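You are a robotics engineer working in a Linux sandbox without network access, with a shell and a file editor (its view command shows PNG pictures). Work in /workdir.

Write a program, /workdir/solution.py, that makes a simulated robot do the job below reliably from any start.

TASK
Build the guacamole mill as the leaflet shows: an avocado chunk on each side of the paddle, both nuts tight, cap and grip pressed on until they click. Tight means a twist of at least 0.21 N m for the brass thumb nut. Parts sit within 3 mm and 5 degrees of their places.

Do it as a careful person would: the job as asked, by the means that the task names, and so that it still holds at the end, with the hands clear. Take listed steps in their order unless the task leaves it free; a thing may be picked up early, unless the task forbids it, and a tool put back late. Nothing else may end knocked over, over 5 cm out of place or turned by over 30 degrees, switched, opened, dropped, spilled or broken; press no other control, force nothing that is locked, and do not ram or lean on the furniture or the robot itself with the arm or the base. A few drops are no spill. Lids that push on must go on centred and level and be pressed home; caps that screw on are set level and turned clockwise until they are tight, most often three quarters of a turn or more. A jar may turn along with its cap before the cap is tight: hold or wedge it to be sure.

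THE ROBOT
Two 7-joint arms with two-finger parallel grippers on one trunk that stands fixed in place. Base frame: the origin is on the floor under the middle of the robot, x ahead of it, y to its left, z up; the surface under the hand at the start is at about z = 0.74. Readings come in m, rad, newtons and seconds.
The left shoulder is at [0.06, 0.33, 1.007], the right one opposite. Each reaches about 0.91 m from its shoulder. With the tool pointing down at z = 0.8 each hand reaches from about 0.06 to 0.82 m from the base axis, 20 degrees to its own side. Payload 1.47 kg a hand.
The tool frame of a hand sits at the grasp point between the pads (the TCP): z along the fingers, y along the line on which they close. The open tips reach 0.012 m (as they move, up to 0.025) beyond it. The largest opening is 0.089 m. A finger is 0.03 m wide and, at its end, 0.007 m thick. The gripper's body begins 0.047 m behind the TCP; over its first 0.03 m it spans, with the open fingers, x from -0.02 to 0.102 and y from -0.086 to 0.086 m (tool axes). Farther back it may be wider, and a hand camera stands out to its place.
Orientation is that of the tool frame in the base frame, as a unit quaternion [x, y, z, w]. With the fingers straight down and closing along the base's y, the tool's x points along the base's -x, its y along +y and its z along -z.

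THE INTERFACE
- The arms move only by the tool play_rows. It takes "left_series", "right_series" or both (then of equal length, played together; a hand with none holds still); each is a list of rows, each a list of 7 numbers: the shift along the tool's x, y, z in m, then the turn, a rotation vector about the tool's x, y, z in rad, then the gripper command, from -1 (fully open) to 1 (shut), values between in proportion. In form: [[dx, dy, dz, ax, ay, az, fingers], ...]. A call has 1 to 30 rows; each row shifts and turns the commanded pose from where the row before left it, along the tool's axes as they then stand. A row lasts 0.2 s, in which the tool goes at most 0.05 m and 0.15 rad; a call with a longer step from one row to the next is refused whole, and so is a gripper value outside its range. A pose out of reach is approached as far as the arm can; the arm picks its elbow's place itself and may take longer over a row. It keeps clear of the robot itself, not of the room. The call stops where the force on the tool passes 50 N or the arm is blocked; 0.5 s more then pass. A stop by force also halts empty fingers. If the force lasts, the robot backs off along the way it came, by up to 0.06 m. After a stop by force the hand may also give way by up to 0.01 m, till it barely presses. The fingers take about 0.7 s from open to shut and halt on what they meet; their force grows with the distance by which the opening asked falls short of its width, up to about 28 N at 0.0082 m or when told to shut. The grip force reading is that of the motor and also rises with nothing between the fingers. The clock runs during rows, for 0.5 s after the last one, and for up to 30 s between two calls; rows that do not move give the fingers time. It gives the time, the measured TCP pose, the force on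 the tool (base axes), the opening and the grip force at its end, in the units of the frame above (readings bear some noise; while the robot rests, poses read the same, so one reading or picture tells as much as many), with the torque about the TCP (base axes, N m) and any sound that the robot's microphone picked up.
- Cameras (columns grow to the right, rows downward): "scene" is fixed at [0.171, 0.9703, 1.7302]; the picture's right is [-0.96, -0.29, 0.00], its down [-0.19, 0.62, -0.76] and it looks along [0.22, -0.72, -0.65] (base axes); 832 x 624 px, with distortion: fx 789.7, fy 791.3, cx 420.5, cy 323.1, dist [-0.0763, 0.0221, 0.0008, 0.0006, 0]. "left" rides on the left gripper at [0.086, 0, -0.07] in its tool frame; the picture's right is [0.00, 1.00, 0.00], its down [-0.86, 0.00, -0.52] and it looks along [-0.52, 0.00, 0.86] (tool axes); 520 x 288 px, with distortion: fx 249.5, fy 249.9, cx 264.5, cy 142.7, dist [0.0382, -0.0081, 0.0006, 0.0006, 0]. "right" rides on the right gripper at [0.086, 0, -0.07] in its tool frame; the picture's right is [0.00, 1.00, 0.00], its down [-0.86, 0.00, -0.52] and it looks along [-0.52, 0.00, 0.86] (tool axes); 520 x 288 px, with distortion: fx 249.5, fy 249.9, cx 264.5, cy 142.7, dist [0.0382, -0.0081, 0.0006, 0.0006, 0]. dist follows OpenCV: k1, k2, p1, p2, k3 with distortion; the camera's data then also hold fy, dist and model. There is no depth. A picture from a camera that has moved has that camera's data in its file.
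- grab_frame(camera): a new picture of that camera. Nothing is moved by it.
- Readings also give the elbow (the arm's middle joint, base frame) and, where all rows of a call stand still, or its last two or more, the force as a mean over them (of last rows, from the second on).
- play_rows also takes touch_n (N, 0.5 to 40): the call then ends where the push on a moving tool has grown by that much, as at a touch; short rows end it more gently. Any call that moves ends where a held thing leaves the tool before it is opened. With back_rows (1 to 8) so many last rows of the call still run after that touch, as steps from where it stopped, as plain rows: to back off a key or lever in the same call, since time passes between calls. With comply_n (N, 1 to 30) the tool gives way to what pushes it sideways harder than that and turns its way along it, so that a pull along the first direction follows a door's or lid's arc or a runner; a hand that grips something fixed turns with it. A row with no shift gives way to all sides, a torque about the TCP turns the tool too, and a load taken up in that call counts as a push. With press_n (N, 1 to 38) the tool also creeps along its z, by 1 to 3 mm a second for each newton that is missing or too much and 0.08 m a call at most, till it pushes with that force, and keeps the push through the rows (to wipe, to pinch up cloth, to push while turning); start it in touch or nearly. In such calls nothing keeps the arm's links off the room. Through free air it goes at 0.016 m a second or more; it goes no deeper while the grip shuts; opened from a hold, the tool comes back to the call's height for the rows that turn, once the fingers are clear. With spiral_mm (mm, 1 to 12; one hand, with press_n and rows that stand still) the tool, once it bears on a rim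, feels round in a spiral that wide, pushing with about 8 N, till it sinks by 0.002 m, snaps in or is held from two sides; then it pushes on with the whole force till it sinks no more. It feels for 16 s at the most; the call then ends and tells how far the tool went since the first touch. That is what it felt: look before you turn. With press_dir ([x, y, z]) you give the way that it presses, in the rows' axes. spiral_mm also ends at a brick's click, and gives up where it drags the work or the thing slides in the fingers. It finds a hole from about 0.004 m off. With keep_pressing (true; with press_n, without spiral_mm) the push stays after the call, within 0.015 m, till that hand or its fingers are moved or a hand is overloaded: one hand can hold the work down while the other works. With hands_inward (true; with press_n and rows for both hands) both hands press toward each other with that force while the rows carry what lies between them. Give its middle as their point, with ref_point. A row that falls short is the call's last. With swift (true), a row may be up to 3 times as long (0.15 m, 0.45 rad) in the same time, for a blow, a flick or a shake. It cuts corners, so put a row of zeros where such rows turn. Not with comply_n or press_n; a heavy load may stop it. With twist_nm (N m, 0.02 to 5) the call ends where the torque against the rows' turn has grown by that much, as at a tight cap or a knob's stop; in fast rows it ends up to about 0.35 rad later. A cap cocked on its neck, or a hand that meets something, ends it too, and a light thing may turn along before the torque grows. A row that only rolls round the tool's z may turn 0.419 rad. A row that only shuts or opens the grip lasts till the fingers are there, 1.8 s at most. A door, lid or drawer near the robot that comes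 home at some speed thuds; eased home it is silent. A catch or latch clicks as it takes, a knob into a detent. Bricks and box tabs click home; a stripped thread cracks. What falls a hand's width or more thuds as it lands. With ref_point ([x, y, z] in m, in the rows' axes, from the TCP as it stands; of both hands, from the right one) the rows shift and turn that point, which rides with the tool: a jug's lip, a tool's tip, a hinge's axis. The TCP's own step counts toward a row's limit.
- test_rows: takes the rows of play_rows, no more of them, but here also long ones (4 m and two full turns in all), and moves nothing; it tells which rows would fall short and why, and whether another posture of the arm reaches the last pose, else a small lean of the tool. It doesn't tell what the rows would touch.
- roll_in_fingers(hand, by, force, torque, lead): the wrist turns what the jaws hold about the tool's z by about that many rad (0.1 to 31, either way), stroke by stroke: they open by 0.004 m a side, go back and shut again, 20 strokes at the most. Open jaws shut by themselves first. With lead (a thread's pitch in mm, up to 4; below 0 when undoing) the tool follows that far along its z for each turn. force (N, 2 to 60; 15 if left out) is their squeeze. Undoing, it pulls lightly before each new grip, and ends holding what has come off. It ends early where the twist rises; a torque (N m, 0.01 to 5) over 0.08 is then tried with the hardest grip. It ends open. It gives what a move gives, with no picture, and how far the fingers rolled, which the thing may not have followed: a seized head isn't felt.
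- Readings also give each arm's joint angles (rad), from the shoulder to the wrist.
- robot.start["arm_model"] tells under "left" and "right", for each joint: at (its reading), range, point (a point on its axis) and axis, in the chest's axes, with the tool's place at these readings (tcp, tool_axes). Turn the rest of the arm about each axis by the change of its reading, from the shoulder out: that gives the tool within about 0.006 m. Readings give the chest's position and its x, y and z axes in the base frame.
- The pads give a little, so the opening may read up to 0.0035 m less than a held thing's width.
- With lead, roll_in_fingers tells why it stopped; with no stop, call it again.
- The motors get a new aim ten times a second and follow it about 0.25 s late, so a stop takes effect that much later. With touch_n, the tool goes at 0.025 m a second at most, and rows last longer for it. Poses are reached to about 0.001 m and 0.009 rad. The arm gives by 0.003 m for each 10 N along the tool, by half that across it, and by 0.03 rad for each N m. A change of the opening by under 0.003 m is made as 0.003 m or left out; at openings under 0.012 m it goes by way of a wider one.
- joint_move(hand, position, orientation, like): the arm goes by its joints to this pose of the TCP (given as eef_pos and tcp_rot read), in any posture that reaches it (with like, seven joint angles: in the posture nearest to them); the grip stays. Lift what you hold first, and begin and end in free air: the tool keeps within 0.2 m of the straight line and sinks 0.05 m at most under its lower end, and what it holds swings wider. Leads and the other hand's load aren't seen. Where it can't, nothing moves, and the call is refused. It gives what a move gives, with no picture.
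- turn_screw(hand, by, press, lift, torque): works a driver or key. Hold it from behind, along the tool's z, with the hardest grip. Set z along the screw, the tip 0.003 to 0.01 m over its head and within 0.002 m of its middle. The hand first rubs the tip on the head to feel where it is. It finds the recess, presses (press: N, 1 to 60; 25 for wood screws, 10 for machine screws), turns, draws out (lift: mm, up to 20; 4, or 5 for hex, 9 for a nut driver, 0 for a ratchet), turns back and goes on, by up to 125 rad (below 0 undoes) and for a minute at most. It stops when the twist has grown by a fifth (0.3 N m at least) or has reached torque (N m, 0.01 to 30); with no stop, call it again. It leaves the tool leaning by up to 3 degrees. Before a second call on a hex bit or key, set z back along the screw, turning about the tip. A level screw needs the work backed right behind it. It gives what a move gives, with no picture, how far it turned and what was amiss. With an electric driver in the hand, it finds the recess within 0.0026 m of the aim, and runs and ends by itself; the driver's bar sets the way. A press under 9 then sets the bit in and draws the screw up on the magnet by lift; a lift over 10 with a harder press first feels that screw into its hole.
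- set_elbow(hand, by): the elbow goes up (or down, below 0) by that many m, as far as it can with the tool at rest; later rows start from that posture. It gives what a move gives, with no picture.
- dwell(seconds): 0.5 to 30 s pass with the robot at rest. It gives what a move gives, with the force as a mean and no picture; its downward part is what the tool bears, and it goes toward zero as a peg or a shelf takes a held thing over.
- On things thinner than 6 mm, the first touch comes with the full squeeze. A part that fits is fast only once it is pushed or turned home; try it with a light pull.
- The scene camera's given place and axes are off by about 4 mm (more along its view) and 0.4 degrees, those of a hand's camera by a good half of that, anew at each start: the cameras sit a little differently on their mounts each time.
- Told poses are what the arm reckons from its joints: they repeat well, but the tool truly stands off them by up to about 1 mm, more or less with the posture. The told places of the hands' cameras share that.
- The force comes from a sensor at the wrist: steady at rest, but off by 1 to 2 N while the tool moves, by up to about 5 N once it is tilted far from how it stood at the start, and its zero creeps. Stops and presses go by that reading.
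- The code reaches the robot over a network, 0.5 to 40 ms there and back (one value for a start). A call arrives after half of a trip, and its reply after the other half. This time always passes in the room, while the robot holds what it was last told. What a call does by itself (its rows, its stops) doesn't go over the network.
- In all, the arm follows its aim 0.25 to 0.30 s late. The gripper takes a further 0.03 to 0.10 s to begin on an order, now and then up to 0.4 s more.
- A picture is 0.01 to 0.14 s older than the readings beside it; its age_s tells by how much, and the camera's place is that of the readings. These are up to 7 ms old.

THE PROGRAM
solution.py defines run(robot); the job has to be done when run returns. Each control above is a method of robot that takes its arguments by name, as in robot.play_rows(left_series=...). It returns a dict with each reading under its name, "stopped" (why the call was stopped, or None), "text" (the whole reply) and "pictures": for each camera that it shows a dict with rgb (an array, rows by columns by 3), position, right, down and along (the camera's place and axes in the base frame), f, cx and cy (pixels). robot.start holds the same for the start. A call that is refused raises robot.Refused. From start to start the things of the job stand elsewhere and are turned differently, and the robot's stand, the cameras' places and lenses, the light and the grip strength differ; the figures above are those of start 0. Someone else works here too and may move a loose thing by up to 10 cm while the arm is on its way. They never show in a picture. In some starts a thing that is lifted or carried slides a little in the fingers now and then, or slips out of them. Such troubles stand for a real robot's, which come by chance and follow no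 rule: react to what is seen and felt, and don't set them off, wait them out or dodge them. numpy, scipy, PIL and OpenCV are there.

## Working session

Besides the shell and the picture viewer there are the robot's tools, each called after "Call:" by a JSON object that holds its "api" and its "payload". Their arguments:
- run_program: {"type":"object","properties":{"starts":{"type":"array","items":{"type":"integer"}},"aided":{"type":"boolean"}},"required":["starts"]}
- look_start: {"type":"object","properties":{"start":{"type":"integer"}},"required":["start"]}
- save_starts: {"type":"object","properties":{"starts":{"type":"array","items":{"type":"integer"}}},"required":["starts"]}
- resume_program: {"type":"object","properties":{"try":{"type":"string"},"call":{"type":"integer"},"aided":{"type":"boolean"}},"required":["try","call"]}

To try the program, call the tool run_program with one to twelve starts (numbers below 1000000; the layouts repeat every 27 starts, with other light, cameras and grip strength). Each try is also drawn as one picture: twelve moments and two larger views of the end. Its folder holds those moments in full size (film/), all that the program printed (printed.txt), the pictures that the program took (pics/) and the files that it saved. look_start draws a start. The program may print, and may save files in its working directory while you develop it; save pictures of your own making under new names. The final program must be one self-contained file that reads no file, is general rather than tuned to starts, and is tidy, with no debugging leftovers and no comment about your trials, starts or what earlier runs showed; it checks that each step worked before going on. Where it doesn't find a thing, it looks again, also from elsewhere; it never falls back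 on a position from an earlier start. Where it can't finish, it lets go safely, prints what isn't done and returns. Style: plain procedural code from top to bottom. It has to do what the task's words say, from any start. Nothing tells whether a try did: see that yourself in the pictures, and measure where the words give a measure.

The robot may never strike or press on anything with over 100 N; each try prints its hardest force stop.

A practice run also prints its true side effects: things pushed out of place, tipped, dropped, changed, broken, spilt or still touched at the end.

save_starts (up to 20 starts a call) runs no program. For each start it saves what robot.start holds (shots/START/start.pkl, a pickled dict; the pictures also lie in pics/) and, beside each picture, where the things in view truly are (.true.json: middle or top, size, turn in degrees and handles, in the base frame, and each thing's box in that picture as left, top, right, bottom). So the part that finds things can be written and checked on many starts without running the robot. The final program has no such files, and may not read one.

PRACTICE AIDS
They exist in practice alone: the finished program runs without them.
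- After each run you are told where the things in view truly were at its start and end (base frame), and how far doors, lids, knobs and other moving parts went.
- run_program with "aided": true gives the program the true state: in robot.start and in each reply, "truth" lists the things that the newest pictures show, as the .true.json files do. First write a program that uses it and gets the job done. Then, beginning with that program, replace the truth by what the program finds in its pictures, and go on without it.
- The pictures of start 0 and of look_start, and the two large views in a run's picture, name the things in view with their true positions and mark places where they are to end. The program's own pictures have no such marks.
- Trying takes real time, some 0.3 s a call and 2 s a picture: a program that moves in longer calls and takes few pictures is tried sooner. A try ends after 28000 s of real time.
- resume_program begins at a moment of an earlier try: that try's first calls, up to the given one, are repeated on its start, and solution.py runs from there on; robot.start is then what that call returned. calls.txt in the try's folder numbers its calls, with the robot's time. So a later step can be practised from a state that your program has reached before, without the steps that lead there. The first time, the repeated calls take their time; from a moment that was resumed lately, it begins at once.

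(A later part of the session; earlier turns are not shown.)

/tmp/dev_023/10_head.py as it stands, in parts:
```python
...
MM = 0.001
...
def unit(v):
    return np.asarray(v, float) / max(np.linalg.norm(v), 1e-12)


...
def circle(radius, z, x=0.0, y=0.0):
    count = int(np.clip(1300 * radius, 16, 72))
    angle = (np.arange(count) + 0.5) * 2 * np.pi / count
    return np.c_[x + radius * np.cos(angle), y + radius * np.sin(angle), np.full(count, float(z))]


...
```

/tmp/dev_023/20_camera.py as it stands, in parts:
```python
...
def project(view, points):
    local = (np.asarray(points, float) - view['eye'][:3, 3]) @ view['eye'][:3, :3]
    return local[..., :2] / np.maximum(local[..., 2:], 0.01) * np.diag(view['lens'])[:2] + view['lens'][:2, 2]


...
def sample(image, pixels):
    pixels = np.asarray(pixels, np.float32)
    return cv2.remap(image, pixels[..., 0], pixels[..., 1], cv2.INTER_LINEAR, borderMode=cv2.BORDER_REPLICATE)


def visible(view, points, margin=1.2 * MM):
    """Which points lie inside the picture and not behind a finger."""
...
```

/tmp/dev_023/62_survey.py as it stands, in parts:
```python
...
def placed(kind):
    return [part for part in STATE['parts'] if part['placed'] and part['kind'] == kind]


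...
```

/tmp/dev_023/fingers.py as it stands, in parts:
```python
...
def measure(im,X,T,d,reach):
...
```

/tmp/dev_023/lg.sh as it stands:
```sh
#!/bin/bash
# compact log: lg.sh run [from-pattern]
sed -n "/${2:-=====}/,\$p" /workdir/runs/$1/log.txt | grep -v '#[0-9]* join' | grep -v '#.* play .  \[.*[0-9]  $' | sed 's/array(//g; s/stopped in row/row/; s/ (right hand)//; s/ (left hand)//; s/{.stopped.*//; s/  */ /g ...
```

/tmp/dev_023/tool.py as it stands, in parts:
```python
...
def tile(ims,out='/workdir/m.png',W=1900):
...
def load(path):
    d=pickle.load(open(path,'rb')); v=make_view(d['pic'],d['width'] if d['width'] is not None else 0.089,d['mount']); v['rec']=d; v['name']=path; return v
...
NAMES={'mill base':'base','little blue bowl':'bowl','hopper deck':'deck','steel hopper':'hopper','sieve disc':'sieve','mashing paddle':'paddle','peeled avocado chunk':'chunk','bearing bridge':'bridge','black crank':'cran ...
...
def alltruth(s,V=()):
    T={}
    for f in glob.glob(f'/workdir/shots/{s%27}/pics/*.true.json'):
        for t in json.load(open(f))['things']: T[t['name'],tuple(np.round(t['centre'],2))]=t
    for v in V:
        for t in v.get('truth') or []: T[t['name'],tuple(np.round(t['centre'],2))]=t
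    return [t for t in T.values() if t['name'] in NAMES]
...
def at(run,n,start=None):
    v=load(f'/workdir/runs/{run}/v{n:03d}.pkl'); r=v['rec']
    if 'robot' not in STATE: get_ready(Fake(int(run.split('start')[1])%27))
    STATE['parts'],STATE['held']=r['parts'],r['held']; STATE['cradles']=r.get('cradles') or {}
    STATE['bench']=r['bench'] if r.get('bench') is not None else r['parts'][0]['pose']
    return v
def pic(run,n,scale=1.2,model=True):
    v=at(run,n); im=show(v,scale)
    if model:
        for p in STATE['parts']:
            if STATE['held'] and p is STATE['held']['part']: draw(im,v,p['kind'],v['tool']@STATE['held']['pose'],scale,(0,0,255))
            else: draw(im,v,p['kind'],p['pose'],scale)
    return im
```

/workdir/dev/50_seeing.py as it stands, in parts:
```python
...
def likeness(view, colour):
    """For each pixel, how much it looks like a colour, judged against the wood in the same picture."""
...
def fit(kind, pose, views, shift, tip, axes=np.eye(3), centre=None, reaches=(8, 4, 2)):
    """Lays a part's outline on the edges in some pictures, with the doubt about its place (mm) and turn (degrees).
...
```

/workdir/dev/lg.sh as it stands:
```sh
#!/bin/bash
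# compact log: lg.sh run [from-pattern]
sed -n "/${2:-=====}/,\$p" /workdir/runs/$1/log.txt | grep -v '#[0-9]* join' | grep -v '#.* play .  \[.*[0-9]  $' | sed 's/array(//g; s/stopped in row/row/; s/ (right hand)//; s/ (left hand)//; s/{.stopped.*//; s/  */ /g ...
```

```bash
cd /workdir; for r in 023_start65 023_start57 023_start68 023_start72; do echo $r; grep -E "measure (paddle|chunk|crank)| off (paddle|chunk|crank)" runs/$r/log.txt | cut -c1-120; done; cat runs/023_start65/printed.txt | tail -50 | cut -c1-220
```

```text
023_start65
 398.4 measure paddle 0.92 [ 0.5081 -0.0621  0.85  ] [ 0.0013 -0.0003 -0.    ] -0.1
 398.4 off paddle 0.0015 0.1
 443.6 measure paddle 0.9 [ 0.5077 -0.0623  0.85  ] [-0.0006 -0.     -0.    ] -0.1
 443.6 measure chunk 0.75 [ 0.479  -0.0629  0.85  ] [-0.0006 -0.0006 -0.    ] -178.2
 443.6 off chunk 0.0007 1.9
 483.3 measure paddle 0.76 [ 0.5084 -0.0614  0.85  ] [-0.      0.0006 -0.    ] -0.3
 483.3 measure chunk 0.77 [ 0.4797 -0.0629  0.85  ] [-0.0001 -0.0003 -0.    ] -177.2
 483.3 measure chunk 0.55 [ 0.5374 -0.0616  0.85  ] [ 0.0004  0.0005 -0.    ] 4.3
 483.3 off chunk 0.0003 4.6
 485.3 measure paddle 0.79 [ 0.5079 -0.0616  0.85  ] [-0.0001 -0.0001 -0.    ] 0.0
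 485.3 measure chunk 0.78 [ 0.4791 -0.063   0.85  ] [-0.0002 -0.     -0.    ] -177.1
 485.3 measure chunk 0.53 [ 0.5371 -0.0617  0.85  ] [ 0.0001 -0.      0.    ] 3.6
 485.3 off chunk 0.0005 3.5
 530.5 measure paddle 0.9 [ 0.5083 -0.0622  0.8501] [ 0.0006 -0.0006 -0.    ] -0.1
 578.6 measure paddle 0.94 [ 0.5081 -0.062   0.8501] [-0.0002  0.0001 -0.    ] -0.3
 633.1 measure paddle 0.98 [ 0.5079 -0.0623  0.8501] [ 0.0001  0.0001 -0.    ] 0.0
1329.0 measure crank 0.48 [ 0.5078 -0.0624  0.9562] [ 0.0001 -0.0014 -0.    ] 5.6
1329.0 off crank 0.0017 4.3
1422.4 measure crank 0.49 [ 0.5087 -0.0628  0.9562] [ 0.0006 -0.0005  0.    ] 7.3
023_start57
 368.2 measure paddle 0.98 [ 0.5678 -0.0526  0.8499] [ 0.0007 -0.0003 -0.    ] -0.0
 368.2 off paddle 0.0005 0.2
 411.8 measure paddle 0.98 [ 0.5677 -0.0528  0.8499] [-0.0002  0.0003 -0.    ] 0.0
 411.8 measure chunk 0.68 [ 0.5373 -0.0541  0.8499] [-0.0017 -0.0003  0.    ] 179.7
 411.8 off chunk 0.0021 0.3
 450.6 measure paddle 0.97 [ 0.5677 -0.0523  0.8499] [ 0.      0.0002 -0.    ] -0.1
 450.6 measure chunk 0.68 [ 0.5372 -0.0538  0.8499] [-0.  0.  0.] 179.8
 450.6 measure chunk 0.54 [ 0.5977 -0.0527  0.8499] [ 0.001   0.0002 -0.    ] 0.3
 450.6 off chunk 0.0014 0.4
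 519.6 measure paddle 0.98 [ 0.5679 -0.0529  0.8499] [ 0.0002 -0.0006 -0.    ] 0.1
 553.9 measure paddle 0.98 [ 0.5677 -0.0533  0.85  ] [-0.     -0.0004 -0.    ] 0.0
 582.8 measure paddle 0.97 [ 0.5677 -0.0537  0.8499] [-0.0002  0.0002 -0.    ] -0.0
 614.3 measure paddle 0.97 [ 0.568  -0.053   0.8499] [ 0.0001  0.0001 -0.    ] 0.1
 644.8 measure paddle 0.98 [ 0.5678 -0.0525  0.85  ] [-0.      0.0001 -0.    ] -0.1
 717.7 measure paddle 0.99 [ 0.5679 -0.0533  0.85  ] [ 0.0001 -0.0002 -0.    ] 0.0
 758.3 measure paddle 0.98 [ 0.5672 -0.0533  0.85  ] [-0.0001  0.0005 -0.    ] 0.0
023_start68
 371.0 measure paddle 0.91 [ 0.5154 -0.1013  0.8498] [ 0.0001  0.     -0.    ] 0.7
 371.0 off paddle 0.0011 0.1
 414.9 measure paddle 0.86 [ 0.5157 -0.1011  0.8499] [ 0.0001  0.0003 -0.    ] 0.8
 414.9 measure chunk 0.44 [ 0.487  -0.1024  0.8499] [-0.0004 -0.0004  0.    ] -178.2
 414.9 off chunk 0.001 1.0
 457.0 measure paddle 0.79 [ 0.5155 -0.1012  0.8499] [-0.0001 -0.0002 -0.    ] 0.8
 457.0 measure chunk 0.44 [ 0.487  -0.1025  0.8499] [-0. -0. -0.] -178.2
 457.0 measure chunk 0.59 [ 0.5449 -0.1002  0.8499] [ 0.0006  0.0007 -0.    ] 3.1
 457.0 off chunk 0.0009 2.4
 494.7 measure paddle 0.79 [ 0.5151 -0.1014  0.8499] [ 0.0002 -0.0001 -0.    ] 0.9
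 531.3 measure paddle 0.84 [ 0.5155 -0.1013  0.8499] [-0.0001  0.0001 -0.    ] 0.9
 724.9 measure paddle 0.88 [ 0.5156 -0.1018  0.8499] [ 0.     -0.0002 -0.    ] 0.7
 868.1 measure paddle 0.8 [ 0.5148 -0.1018  0.8499] [-0.0003  0.     -0.    ] 1.1
023_start72
Setback: there is no way to take hold of the chunk again.
Setback: the crank does not go into its place.
Setback: the robot refused a call: it found no way there; nothing moved.
Setback: the grip does not click.
Setback: the grip does not click.
Setback: the grip does not click.
Setback: the grip does not click.
Setback: the grip does not click.
Setback: the grip does not click.
Not done: grip.
```

```bash
cd /workdir; sed -n '663,807p' runs/023_start65/log.txt | grep -E "roll|screwed|=====|height|off nut|measure nut" | cut -c1-420; W=220 dev/lg.sh 022_start6 "===== grip" | tail -32
```

```text
 676.2 ===== nut checkpoint 441 real 60581
 712.4 height 0.0065 [-0.0003  0.0013]
 776.2 #468 roll r {'by': 30.787608005179976, 'force': 20, 'torque': 0.3, 'lead': 1.25} [0.508  0.0338 0.965 ] F [1.0, -0.2, 0.0] T [0.03, 0.13, -0.01] w 0.0449 0.1  {'fingers rolled': 19.897, 'strokes': 7}
 776.2 screwed 0.0029
 835.5 #470 roll r {'by': 16.59001191951848, 'force': 20, 'torque': 0.3, 'lead': 1.25} [0.5077 0.0334 0.9621] F [1.0, 0.2, -0.2] T [-0.03, 0.12, 0.0] w 0.0445 0.0  {'fingers rolled': 15.359, 'strokes': 6}
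 835.5 screwed 0.0
 867.8 #472 roll r {'by': 9.42477796076938, 'force': 20, 'torque': 0.3, 'lead': 0.0125} [0.5076 0.0332 0.9616] F [0.7, 0.2, -0.1] T [-0.04, 0.09, -0.01] w 0.0441 0.1 the twist at the wrist rose to the torque asked for {'fingers rolled': 3.002, 'strokes': 4}
 867.8 screwed -0.0005
 871.1 ===== nut checkpoint 476 real 61010
 873.1 measure nut 0.0 [0.5077 0.0341 0.9352] [0. 0. 0.] 90.7
 873.1 off nut 0.0017 0.0
 873.1 ===== nut checkpoint 478 real 61013
 916.2 height -0.0003 [ 0.0001 -0.    ]
 919.9 ===== nut checkpoint 499 real 61096
 948.6 height 0.0143 [0.0004 0.0002]
 950.2 height 0.0079 [ 0.0005 -0.0007]
1014.7 #525 roll r {'by': 30.787608005179976, 'force': 20, 'torque': 0.3, 'lead': 1.25} [ 0.511  -0.1481  0.9641] F [0.9, 0.7, 0.1] T [-0.1, 0.11, -0.02] w 0.0441 0.0  {'fingers rolled': 19.373, 'strokes': 7}
1014.7 screwed 0.0025
1076.0 #527 roll r {'by': 14.25779630281481, 'force': 20, 'torque': 0.3, 'lead': 1.25} [ 0.5115 -0.149   0.9636] F [0.6, 0.9, -0.3] T [-0.13, 0.06, -0.02] w 0.0437 0.0  {'fingers rolled': 14.259, 'strokes': 6}
1076.0 screwed 0.0021
1124.3 #529 roll r {'by': 12.218959429007239, 'force': 20, 'torque': 0.3, 'lead': 1.25} [ 0.5103 -0.1477  0.9629] F [0.8, 0.8, 0.0] T [-0.1, 0.1, -0.02] w 0.0445 0.0 the twist at the wrist rose to the torque asked for {'fingers rolled': 8.308, 'strokes': 6}
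1124.3 screwed 0.0016
1127.6 ===== nut checkpoint 533 real 61708
1130.6 measure nut 0.0 [0.5067 0.0321 0.9352] [-0.0004 -0.0002 -0.    ] 91.2
1130.6 measure nut 0.63 [ 0.5108 -0.1514  0.9367] [-0.0006  0.0031 -0.    ] 91.2
1130.6 off nut 0.002 0.0
1130.6 ===== crank checkpoint 535 real 61712
1189.9 in hand 0.82 [-0.0009 0. 0. ] [ 0.0115 -0.0991 -0.0039]
1198.2 #627 look right
1198.2 in hand 0.86 [ 0.0001 -0. -0. ] [ 0.0442 -0.3905 -0.0177]
1198.2 in hand 0.87 [ 0.0007 -0. 0.0002] [ 0.095 -2.8854 -0.0096]
1201.3 line [-0.0005 -0.0008 0.0276] [-0.2 -0.2853 -0.1175]
1202.3 line [0.0004 0.0006 0.0239] [ 0.1975 -0.2229 0.1298]
1203.0 line [ 0.0005 -0.0006 0.0237] [-0.4507 0.2128 0.0513]
1205.8 #632 play r {'touch_n': 4} [ 0.4717 -0.2293 0.9958] F [-0.2, -0.2, -1.0] T [0.11, 0.01, 0.0] w 0.0255 27.9 
1205.8 height 0.0015 [ 0. -0.0004]
1212.4 #638 look right
1212.4 measure bridge 0.52 [ 0.4595 -0.1508 0.921 ] [ 0.0003 -0. -0. ] -0.2
1212.4 measure grip 0.72 [ 0.4586 -0.2185 0.968 ] [-0.0002 -0.0024 0. ] -45.8
1218.5 #642 look right
1220.4 squeeze [-0.0264 0.005 -0.0003] [-0.0107 -0.0404 -0.1142]
1222.8 #645 play r {'touch_n': 2.5} [ 0.4455 -0.2084 0.9788] F [0.2, -0.9, -0.6] T [-0.1, -0.1, 0.13] w 0.0576 0.0 
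1222.8 #646 look right
1223.8 
1223.8 #648 look right
1225.1 
1225.1 #650 look right
1226.8 
1226.8 #652 look right
1232.4 #653 play r [ 0.4452 -0.2086 0.9785] F [0.1, -0.6, -2.0] T [-0.15, -0.08, 0.13] w 0.0475 16.5 {'heard': 'snap'}
1232.4 snap
1232.4 #654 look right
1238.0 snap
1238.0 #656 look right
1245.9 #662 look right
1245.9 measure bridge 0.54 [ 0.4593 -0.1508 0.921 ] [-0.0003 0. -0. ] -0.3
1245.9 measure crank 0.72 [ 0.4584 -0.1538 0.956 ] [-0.0009 -0.0002 -0. ] -0.5
1245.9 measure cap 0.96 [ 0.4585 -0.154 0.968 ] [-0.0003 0.0003 0. ] 29.7
1245.9 measure grip 0.77 [ 0.4576 -0.2174 0.968 ] [-0.0006 0.001 0. ] -45.9
```

```bash
cd /workdir; grep "=====" runs/023_start65/log.txt | awk '{ if (NR>1) printf "%s sim %.0f real %d\n", k, $1-t, $NF-r; t=$1; r=$NF; k=$3 " " $4 }' | head -50 | paste - - - | column -t
```

```text
bash: column: command not found
```

```bash
cd /workdir; cat > /tmp/q1.py <<'E'
exec(open('/workdir/dev/tool.py').read())
ims=[pic('023_start65',n,1.7) for n in (478,535,701,727)]
tile(ims,W=1800)
for n in (478,535):
    v=at('023_start65',n)
    for p in placed('nut'): print(n,fit('nut',p['pose'],[v],(3,3,.2),(.02,.02,.01),reaches=(8,5,3,2))[1], measure(dict(p),v))
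E
python3 /tmp/q1.py
```

```text
478 0.0 0.0
535 0.0 0.0Traceback (most recent call last):
  File "/tmp/q1.py", line 6, in <module>
    for p in placed('nut'): print(n,fit('nut',p['pose'],[v],(3,3,.2),(.02,.02,.01),reaches=(8,5,3,2))[1], measure(dict(p),v))
                                                                                                          ~~~~~~~^^^^^^^^^^^
  File "/workdir/dev/70_steps.py", line 389, in measure
    part['seen by'] = view['hand']
                      ~~~~^^^^^^^^
KeyError: 'hand'
```

View /workdir/m.png

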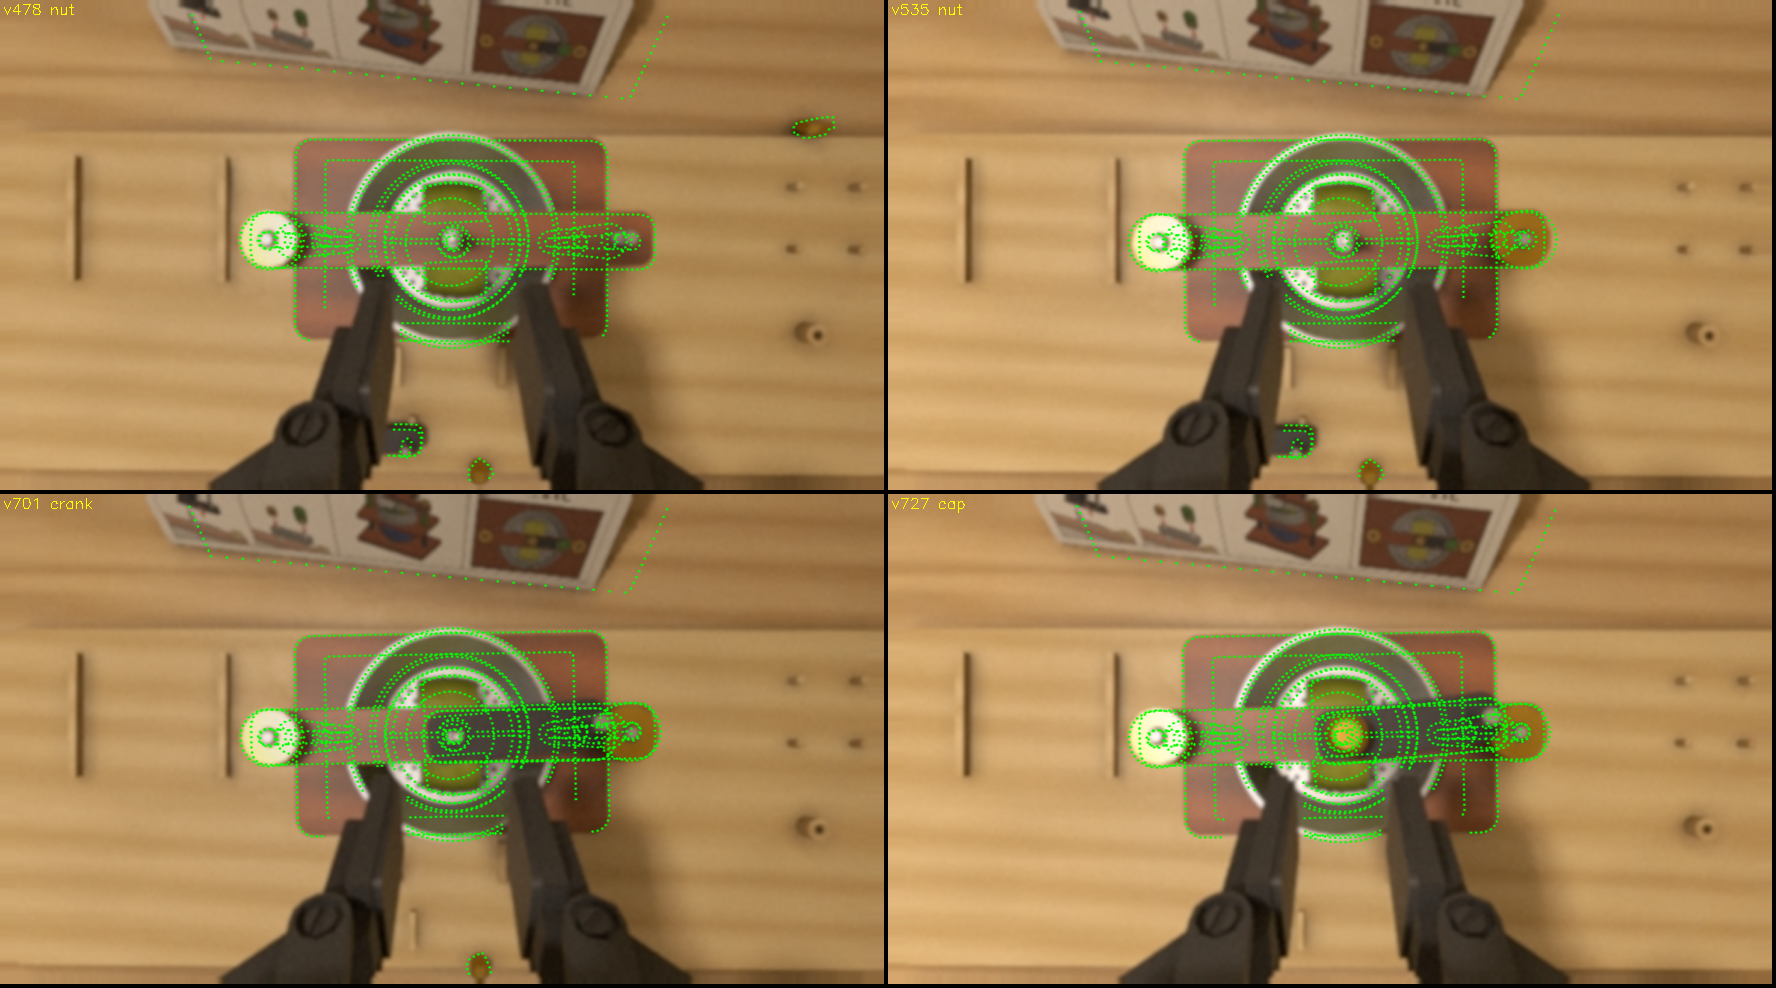

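```bash
cd /workdir; cat > /tmp/q2.py <<'E'
exec(open('/workdir/dev/tool.py').read())
import glob
rows=[]
for run in sorted(glob.glob('/workdir/runs/01[1-9]*')+glob.glob('/workdir/runs/02*')):
  fs=sorted(glob.glob(run+'/v*.pkl')); n=0; bad=[]
  for f in fs:
    d=pickle.load(open(f,'rb'))
    if not d.get('truth') or d.get('mount') is None: continue
    T=[t for t in d['truth'] if t['name']=='brass thumb nut' and t['tilt']<3]
    if not T: continue
    try: v=load(f)
    except Exception as e: continue
    for t in T:
        pts=circle(0.010,t['centre'][2]+0.007,*t['centre'][:2])
        ok=visible(v,pts,4*MM)
        if ok.mean()<0.9 or np.linalg.norm(v['eye'][:3,3]-t['centre'])>0.45: continue
        px=project(v,pts)[None]; b=sample(likeness(v,'brass'),px).mean(); n+=1
        if b<0.6:
            c=np.median(sample(v['image'],px)[0],0); 
            if c.mean()>150:
                w=np.median(v['image'].reshape(-1,3),0); bad.append((f[-7:-4],round(float(b),2),c.round().astype(int).tolist(),w.round().astype(int).tolist(),unit(v['eye'][:3,3]-t['centre']).round(2).tolist()))
  print(os.path.basename(run),n,len(bad),bad[:3])
E
python3 /tmp/q2.py | cut -c1-330
```

```text
011_start27 2 0 []
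011_start28 1 0 []
011_start30 4 0 []
011_start31 2 0 []
011_start32 0 0 []
011_start38 2 0 []
011_start41 0 0 []
011_start45 4 0 []
012_start1 4 0 []
012_start10 5 0 []
012_start21 11 0 []
012_start6 5 0 []
013_start1 12 0 []
013_start10 14 0 []
013_start19 5 0 []
013_start6 16 0 []
014_start6 14 3 [('324', 0.0, [255, 255, 113], [168, 129, 81], [-0.03, -0.26, 0.96]), ('329', 0.0, [255, 255, 230], [163, 124, 74], [-0.04, -0.37, 0.93]), ('344', 0.0, [255, 255, 180], [188, 145, 91], [-0.01, -0.3, 0.95])]
015_start6 0 0 []
016_start6 0 0 []
017_start6 0 0 []
018_start6 0 0 []
019_start6 8 0 []
020_start6 13 2 [('481', 0.0, [255, 255, 139], [166, 128, 79], [-0.0, -0.39, 0.92]), ('524', 0.0, [255, 254, 142], [170, 131, 82], [-0.0, -0.4, 0.92])]
021_start6 33 6 [('539', 0.0, [255, 255, 148], [172, 132, 83], [0.0, -0.39, 0.92]), ('554', 0.0, [255, 255, 140], [160, 123, 77], [0.0, -0.38, 0.92]), ('580', 0.0, [255, 255, 156], [177, 137, 85], [0.0, -0.38, 0.92])]
022_start6 6 2 [('638', 0.0, [255, 255, 160], [181, 140, 87], [0.0, -0.38, 0.92]), ('662', 0.0, [255, 255, 145], [163, 126, 78], [0.0, -0.38, 0.92])]
023_start57 10 0 []
023_start65 65 14 [('478', 0.0, [234, 225, 179], [150, 109, 63], [-0.0, -0.38, 0.92]), ('535', 0.0, [255, 246, 199], [164, 120, 70], [-0.0, -0.38, 0.93]), ('653', 0.0, [255, 250, 197], [167, 122, 71], [0.0, -0.38, 0.92])]
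023_start68 23 8 [('607', 0.25, [255, 249, 141], [133, 113, 77], [0.01, -0.49, 0.87]), ('645', 0.0, [254, 254, 218], [176, 144, 88], [-0.0, -0.4, 0.92]), ('715', 0.0, [255, 255, 229], [182, 149, 91], [-0.0, -0.4, 0.92])]
023_start72 3 0 []
```

```bash
cd /workdir; cat > /tmp/q3.py <<'E'
exec(open('/workdir/dev/tool.py').read())
for s in range(27):
    T=alltruth(s); b=[t for t in T if t['name']=='mill base'][0]
    o=''
    for t in T:
        k=NAMES[t['name']]
        if k in('nut','cap','grip'):
            o+=' %s(%d,%d,z%d T%d y%d)'%(k,*(np.array(t['centre'][:2])-b['centre'][:2])*1000,t['centre'][2]*1000,t['tilt'],t['yaw'])
    print(s,np.round(b['centre'][:2],2),o)
E
python3 /tmp/q3.py; ls shots
```

```text
0 [ 0.61 -0.15]  nut(24,-438,z752 T50 y-41) nut(-142,-403,z759 T0 y18)
1 [ 0.56 -0.04]  nut(-237,-291,z752 T52 y25) nut(-5,-362,z759 T0 y-177)
2 [0.52 0.  ]  nut(51,-349,z759 T0 y-42) nut(-134,-396,z759 T0 y-23)
3 [ 0.56 -0.05]  nut(-221,-400,z759 T0 y127) nut(-182,-283,z759 T0 y-168)
4 [0.46 0.  ]  nut(-212,-279,z759 T0 y-150) nut(-21,-405,z759 T0 y-118)
5 [ 0.46 -0.05]  nut(-39,-356,z759 T0 y-110) nut(-196,-441,z750 T30 y-100)
6 [ 0.46 -0.15]  nut(-134,-287,z759 T0 y-111) nut(-15,-428,z759 T0 y-123)
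7 [ 0.62 -0.05]  nut(-165,-289,z759 T0 y-19) nut(-235,-279,z749 T25 y80)
8 [ 0.56 -0.05]  nut(-158,-361,z759 T0 y172) nut(-211,-419,z759 T0 y115)
9 [ 0.56 -0.06]  nut(-219,-392,z759 T0 y-94) nut(-206,-271,z759 T0 y148)
10 [ 0.61 -0.1 ]  nut(-182,-397,z759 T0 y14) nut(-132,-338,z759 T0 y54)
11 [ 0.51 -0.06]  nut(-33,-427,z759 T0 y145) nut(110,-350,z754 T65 y65)
12 [ 0.56 -0.1 ]  nut(43,-357,z759 T0 y-3) nut(-166,-417,z759 T0 y103) cap(-57,141,z761 T0 y-82)
13 [0.52 0.  ]  nut(-233,-408,z753 T53 y-121) nut(-175,-402,z759 T0 y34)
14 [ 0.52 -0.1 ]  nut(-210,-345,z759 T0 y-15) nut(-34,-444,z754 T90 y-175)
15 [0.46 0.05]  nut(-89,-425,z759 T0 y28) nut(-161,-260,z759 T0 y-5)
16 [ 0.56 -0.05]  nut(114,-384,z752 T50 y-143) nut(-192,-396,z759 T0 y138)
17 [ 0.62 -0.05]  nut(70,-438,z752 T52 y67) nut(-221,-422,z759 T0 y76)
18 [ 0.66 -0.1 ]  nut(-157,-319,z759 T0 y90) nut(-173,-410,z759 T0 y149)
19 [ 0.56 -0.1 ]  nut(-157,-403,z759 T0 y-160) nut(-198,-352,z759 T0 y5)
20 [ 0.52 -0.1 ]  nut(-234,-237,z752 T51 y-125) nut(-194,-417,z759 T0 y110)
21 [0.52 0.  ]  nut(-41,-395,z759 T0 y83) nut(-155,-401,z759 T0 y-37)
22 [ 0.56 -0.15]  nut(-128,-404,z759 T0 y-85) nut(-182,-302,z759 T0 y11)
23 [ 0.56 -0.14]  nut(-137,-429,z759 T0 y-103) nut(-24,-379,z759 T0 y80)
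24 [ 0.51 -0.06]  nut(-118,-425,z759 T0 y91) nut(-166,-279,z759 T0 y-98)
25 [ 0.62 -0.05]  nut(-214,-262,z759 T0 y152) nut(101,-349,z759 T0 y170)
26 [ 0.62 -0.05]  nut(-205,-332,z759 T0 y107) nut(-75,-444,z754 T90 y180)
0
1
10
11
12
13
14
15
16
17
18
19
2
20
21
22
23
24
25
26
27
28
29
3
30
31
32
33
34
35
36
37
38
39
4
5
6
7
8
9
```

```bash
cd /workdir; grep -h " roll " runs/*/log.txt | sed 's/.* w [0-9.]* [0-9.]* //' | sed 's/{.*//' | sort | uniq -c; grep -h "REFUSED" runs/*/log.txt | sed 's/.*REFUSED//' | cut -c1-150 | sort | uniq -c;  grep -h -o "w [0-9.]* [0-9.]* [a-z].*" runs/0[12]*/log.txt | sed 's/^w [0-9.]* [0-9.]* //; s/row [0-9]*/row/; s/{.*//' | cut -c1-140 | sort | uniq -c | sort -rn | head -20; grep -h -o "'heard': '[^']*'" runs/*/log.txt | sort | uniq -c
```

```text
     13  
      1 the grip shut on nothing 
      7 the jaws are shut, and hold nothing 
      5 the twist at the wrist rose to the torque asked for 
      9  the robot refused a call: it found no way there; nothing moved
    106 stopped in row (right hand): TOUCH 
      7 the jaws are shut, and hold nothing 
      7 stopped in row (left hand): TOUCH 
      5 the twist at the wrist rose to the torque asked for 
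      4 stopped in row (right hand): the force on the tool changed by as much as was asked; the commanded pose now lies on the row's line, as far al
      2 stopped in row (right hand): the torque grew by the amount asked 
      1 the grip shut on nothing 
      1 stopped (right hand): the held thing left the tool 
      2 'heard': 'pop'
      4 'heard': 'snap'
      1 'heard': 'thud'
```

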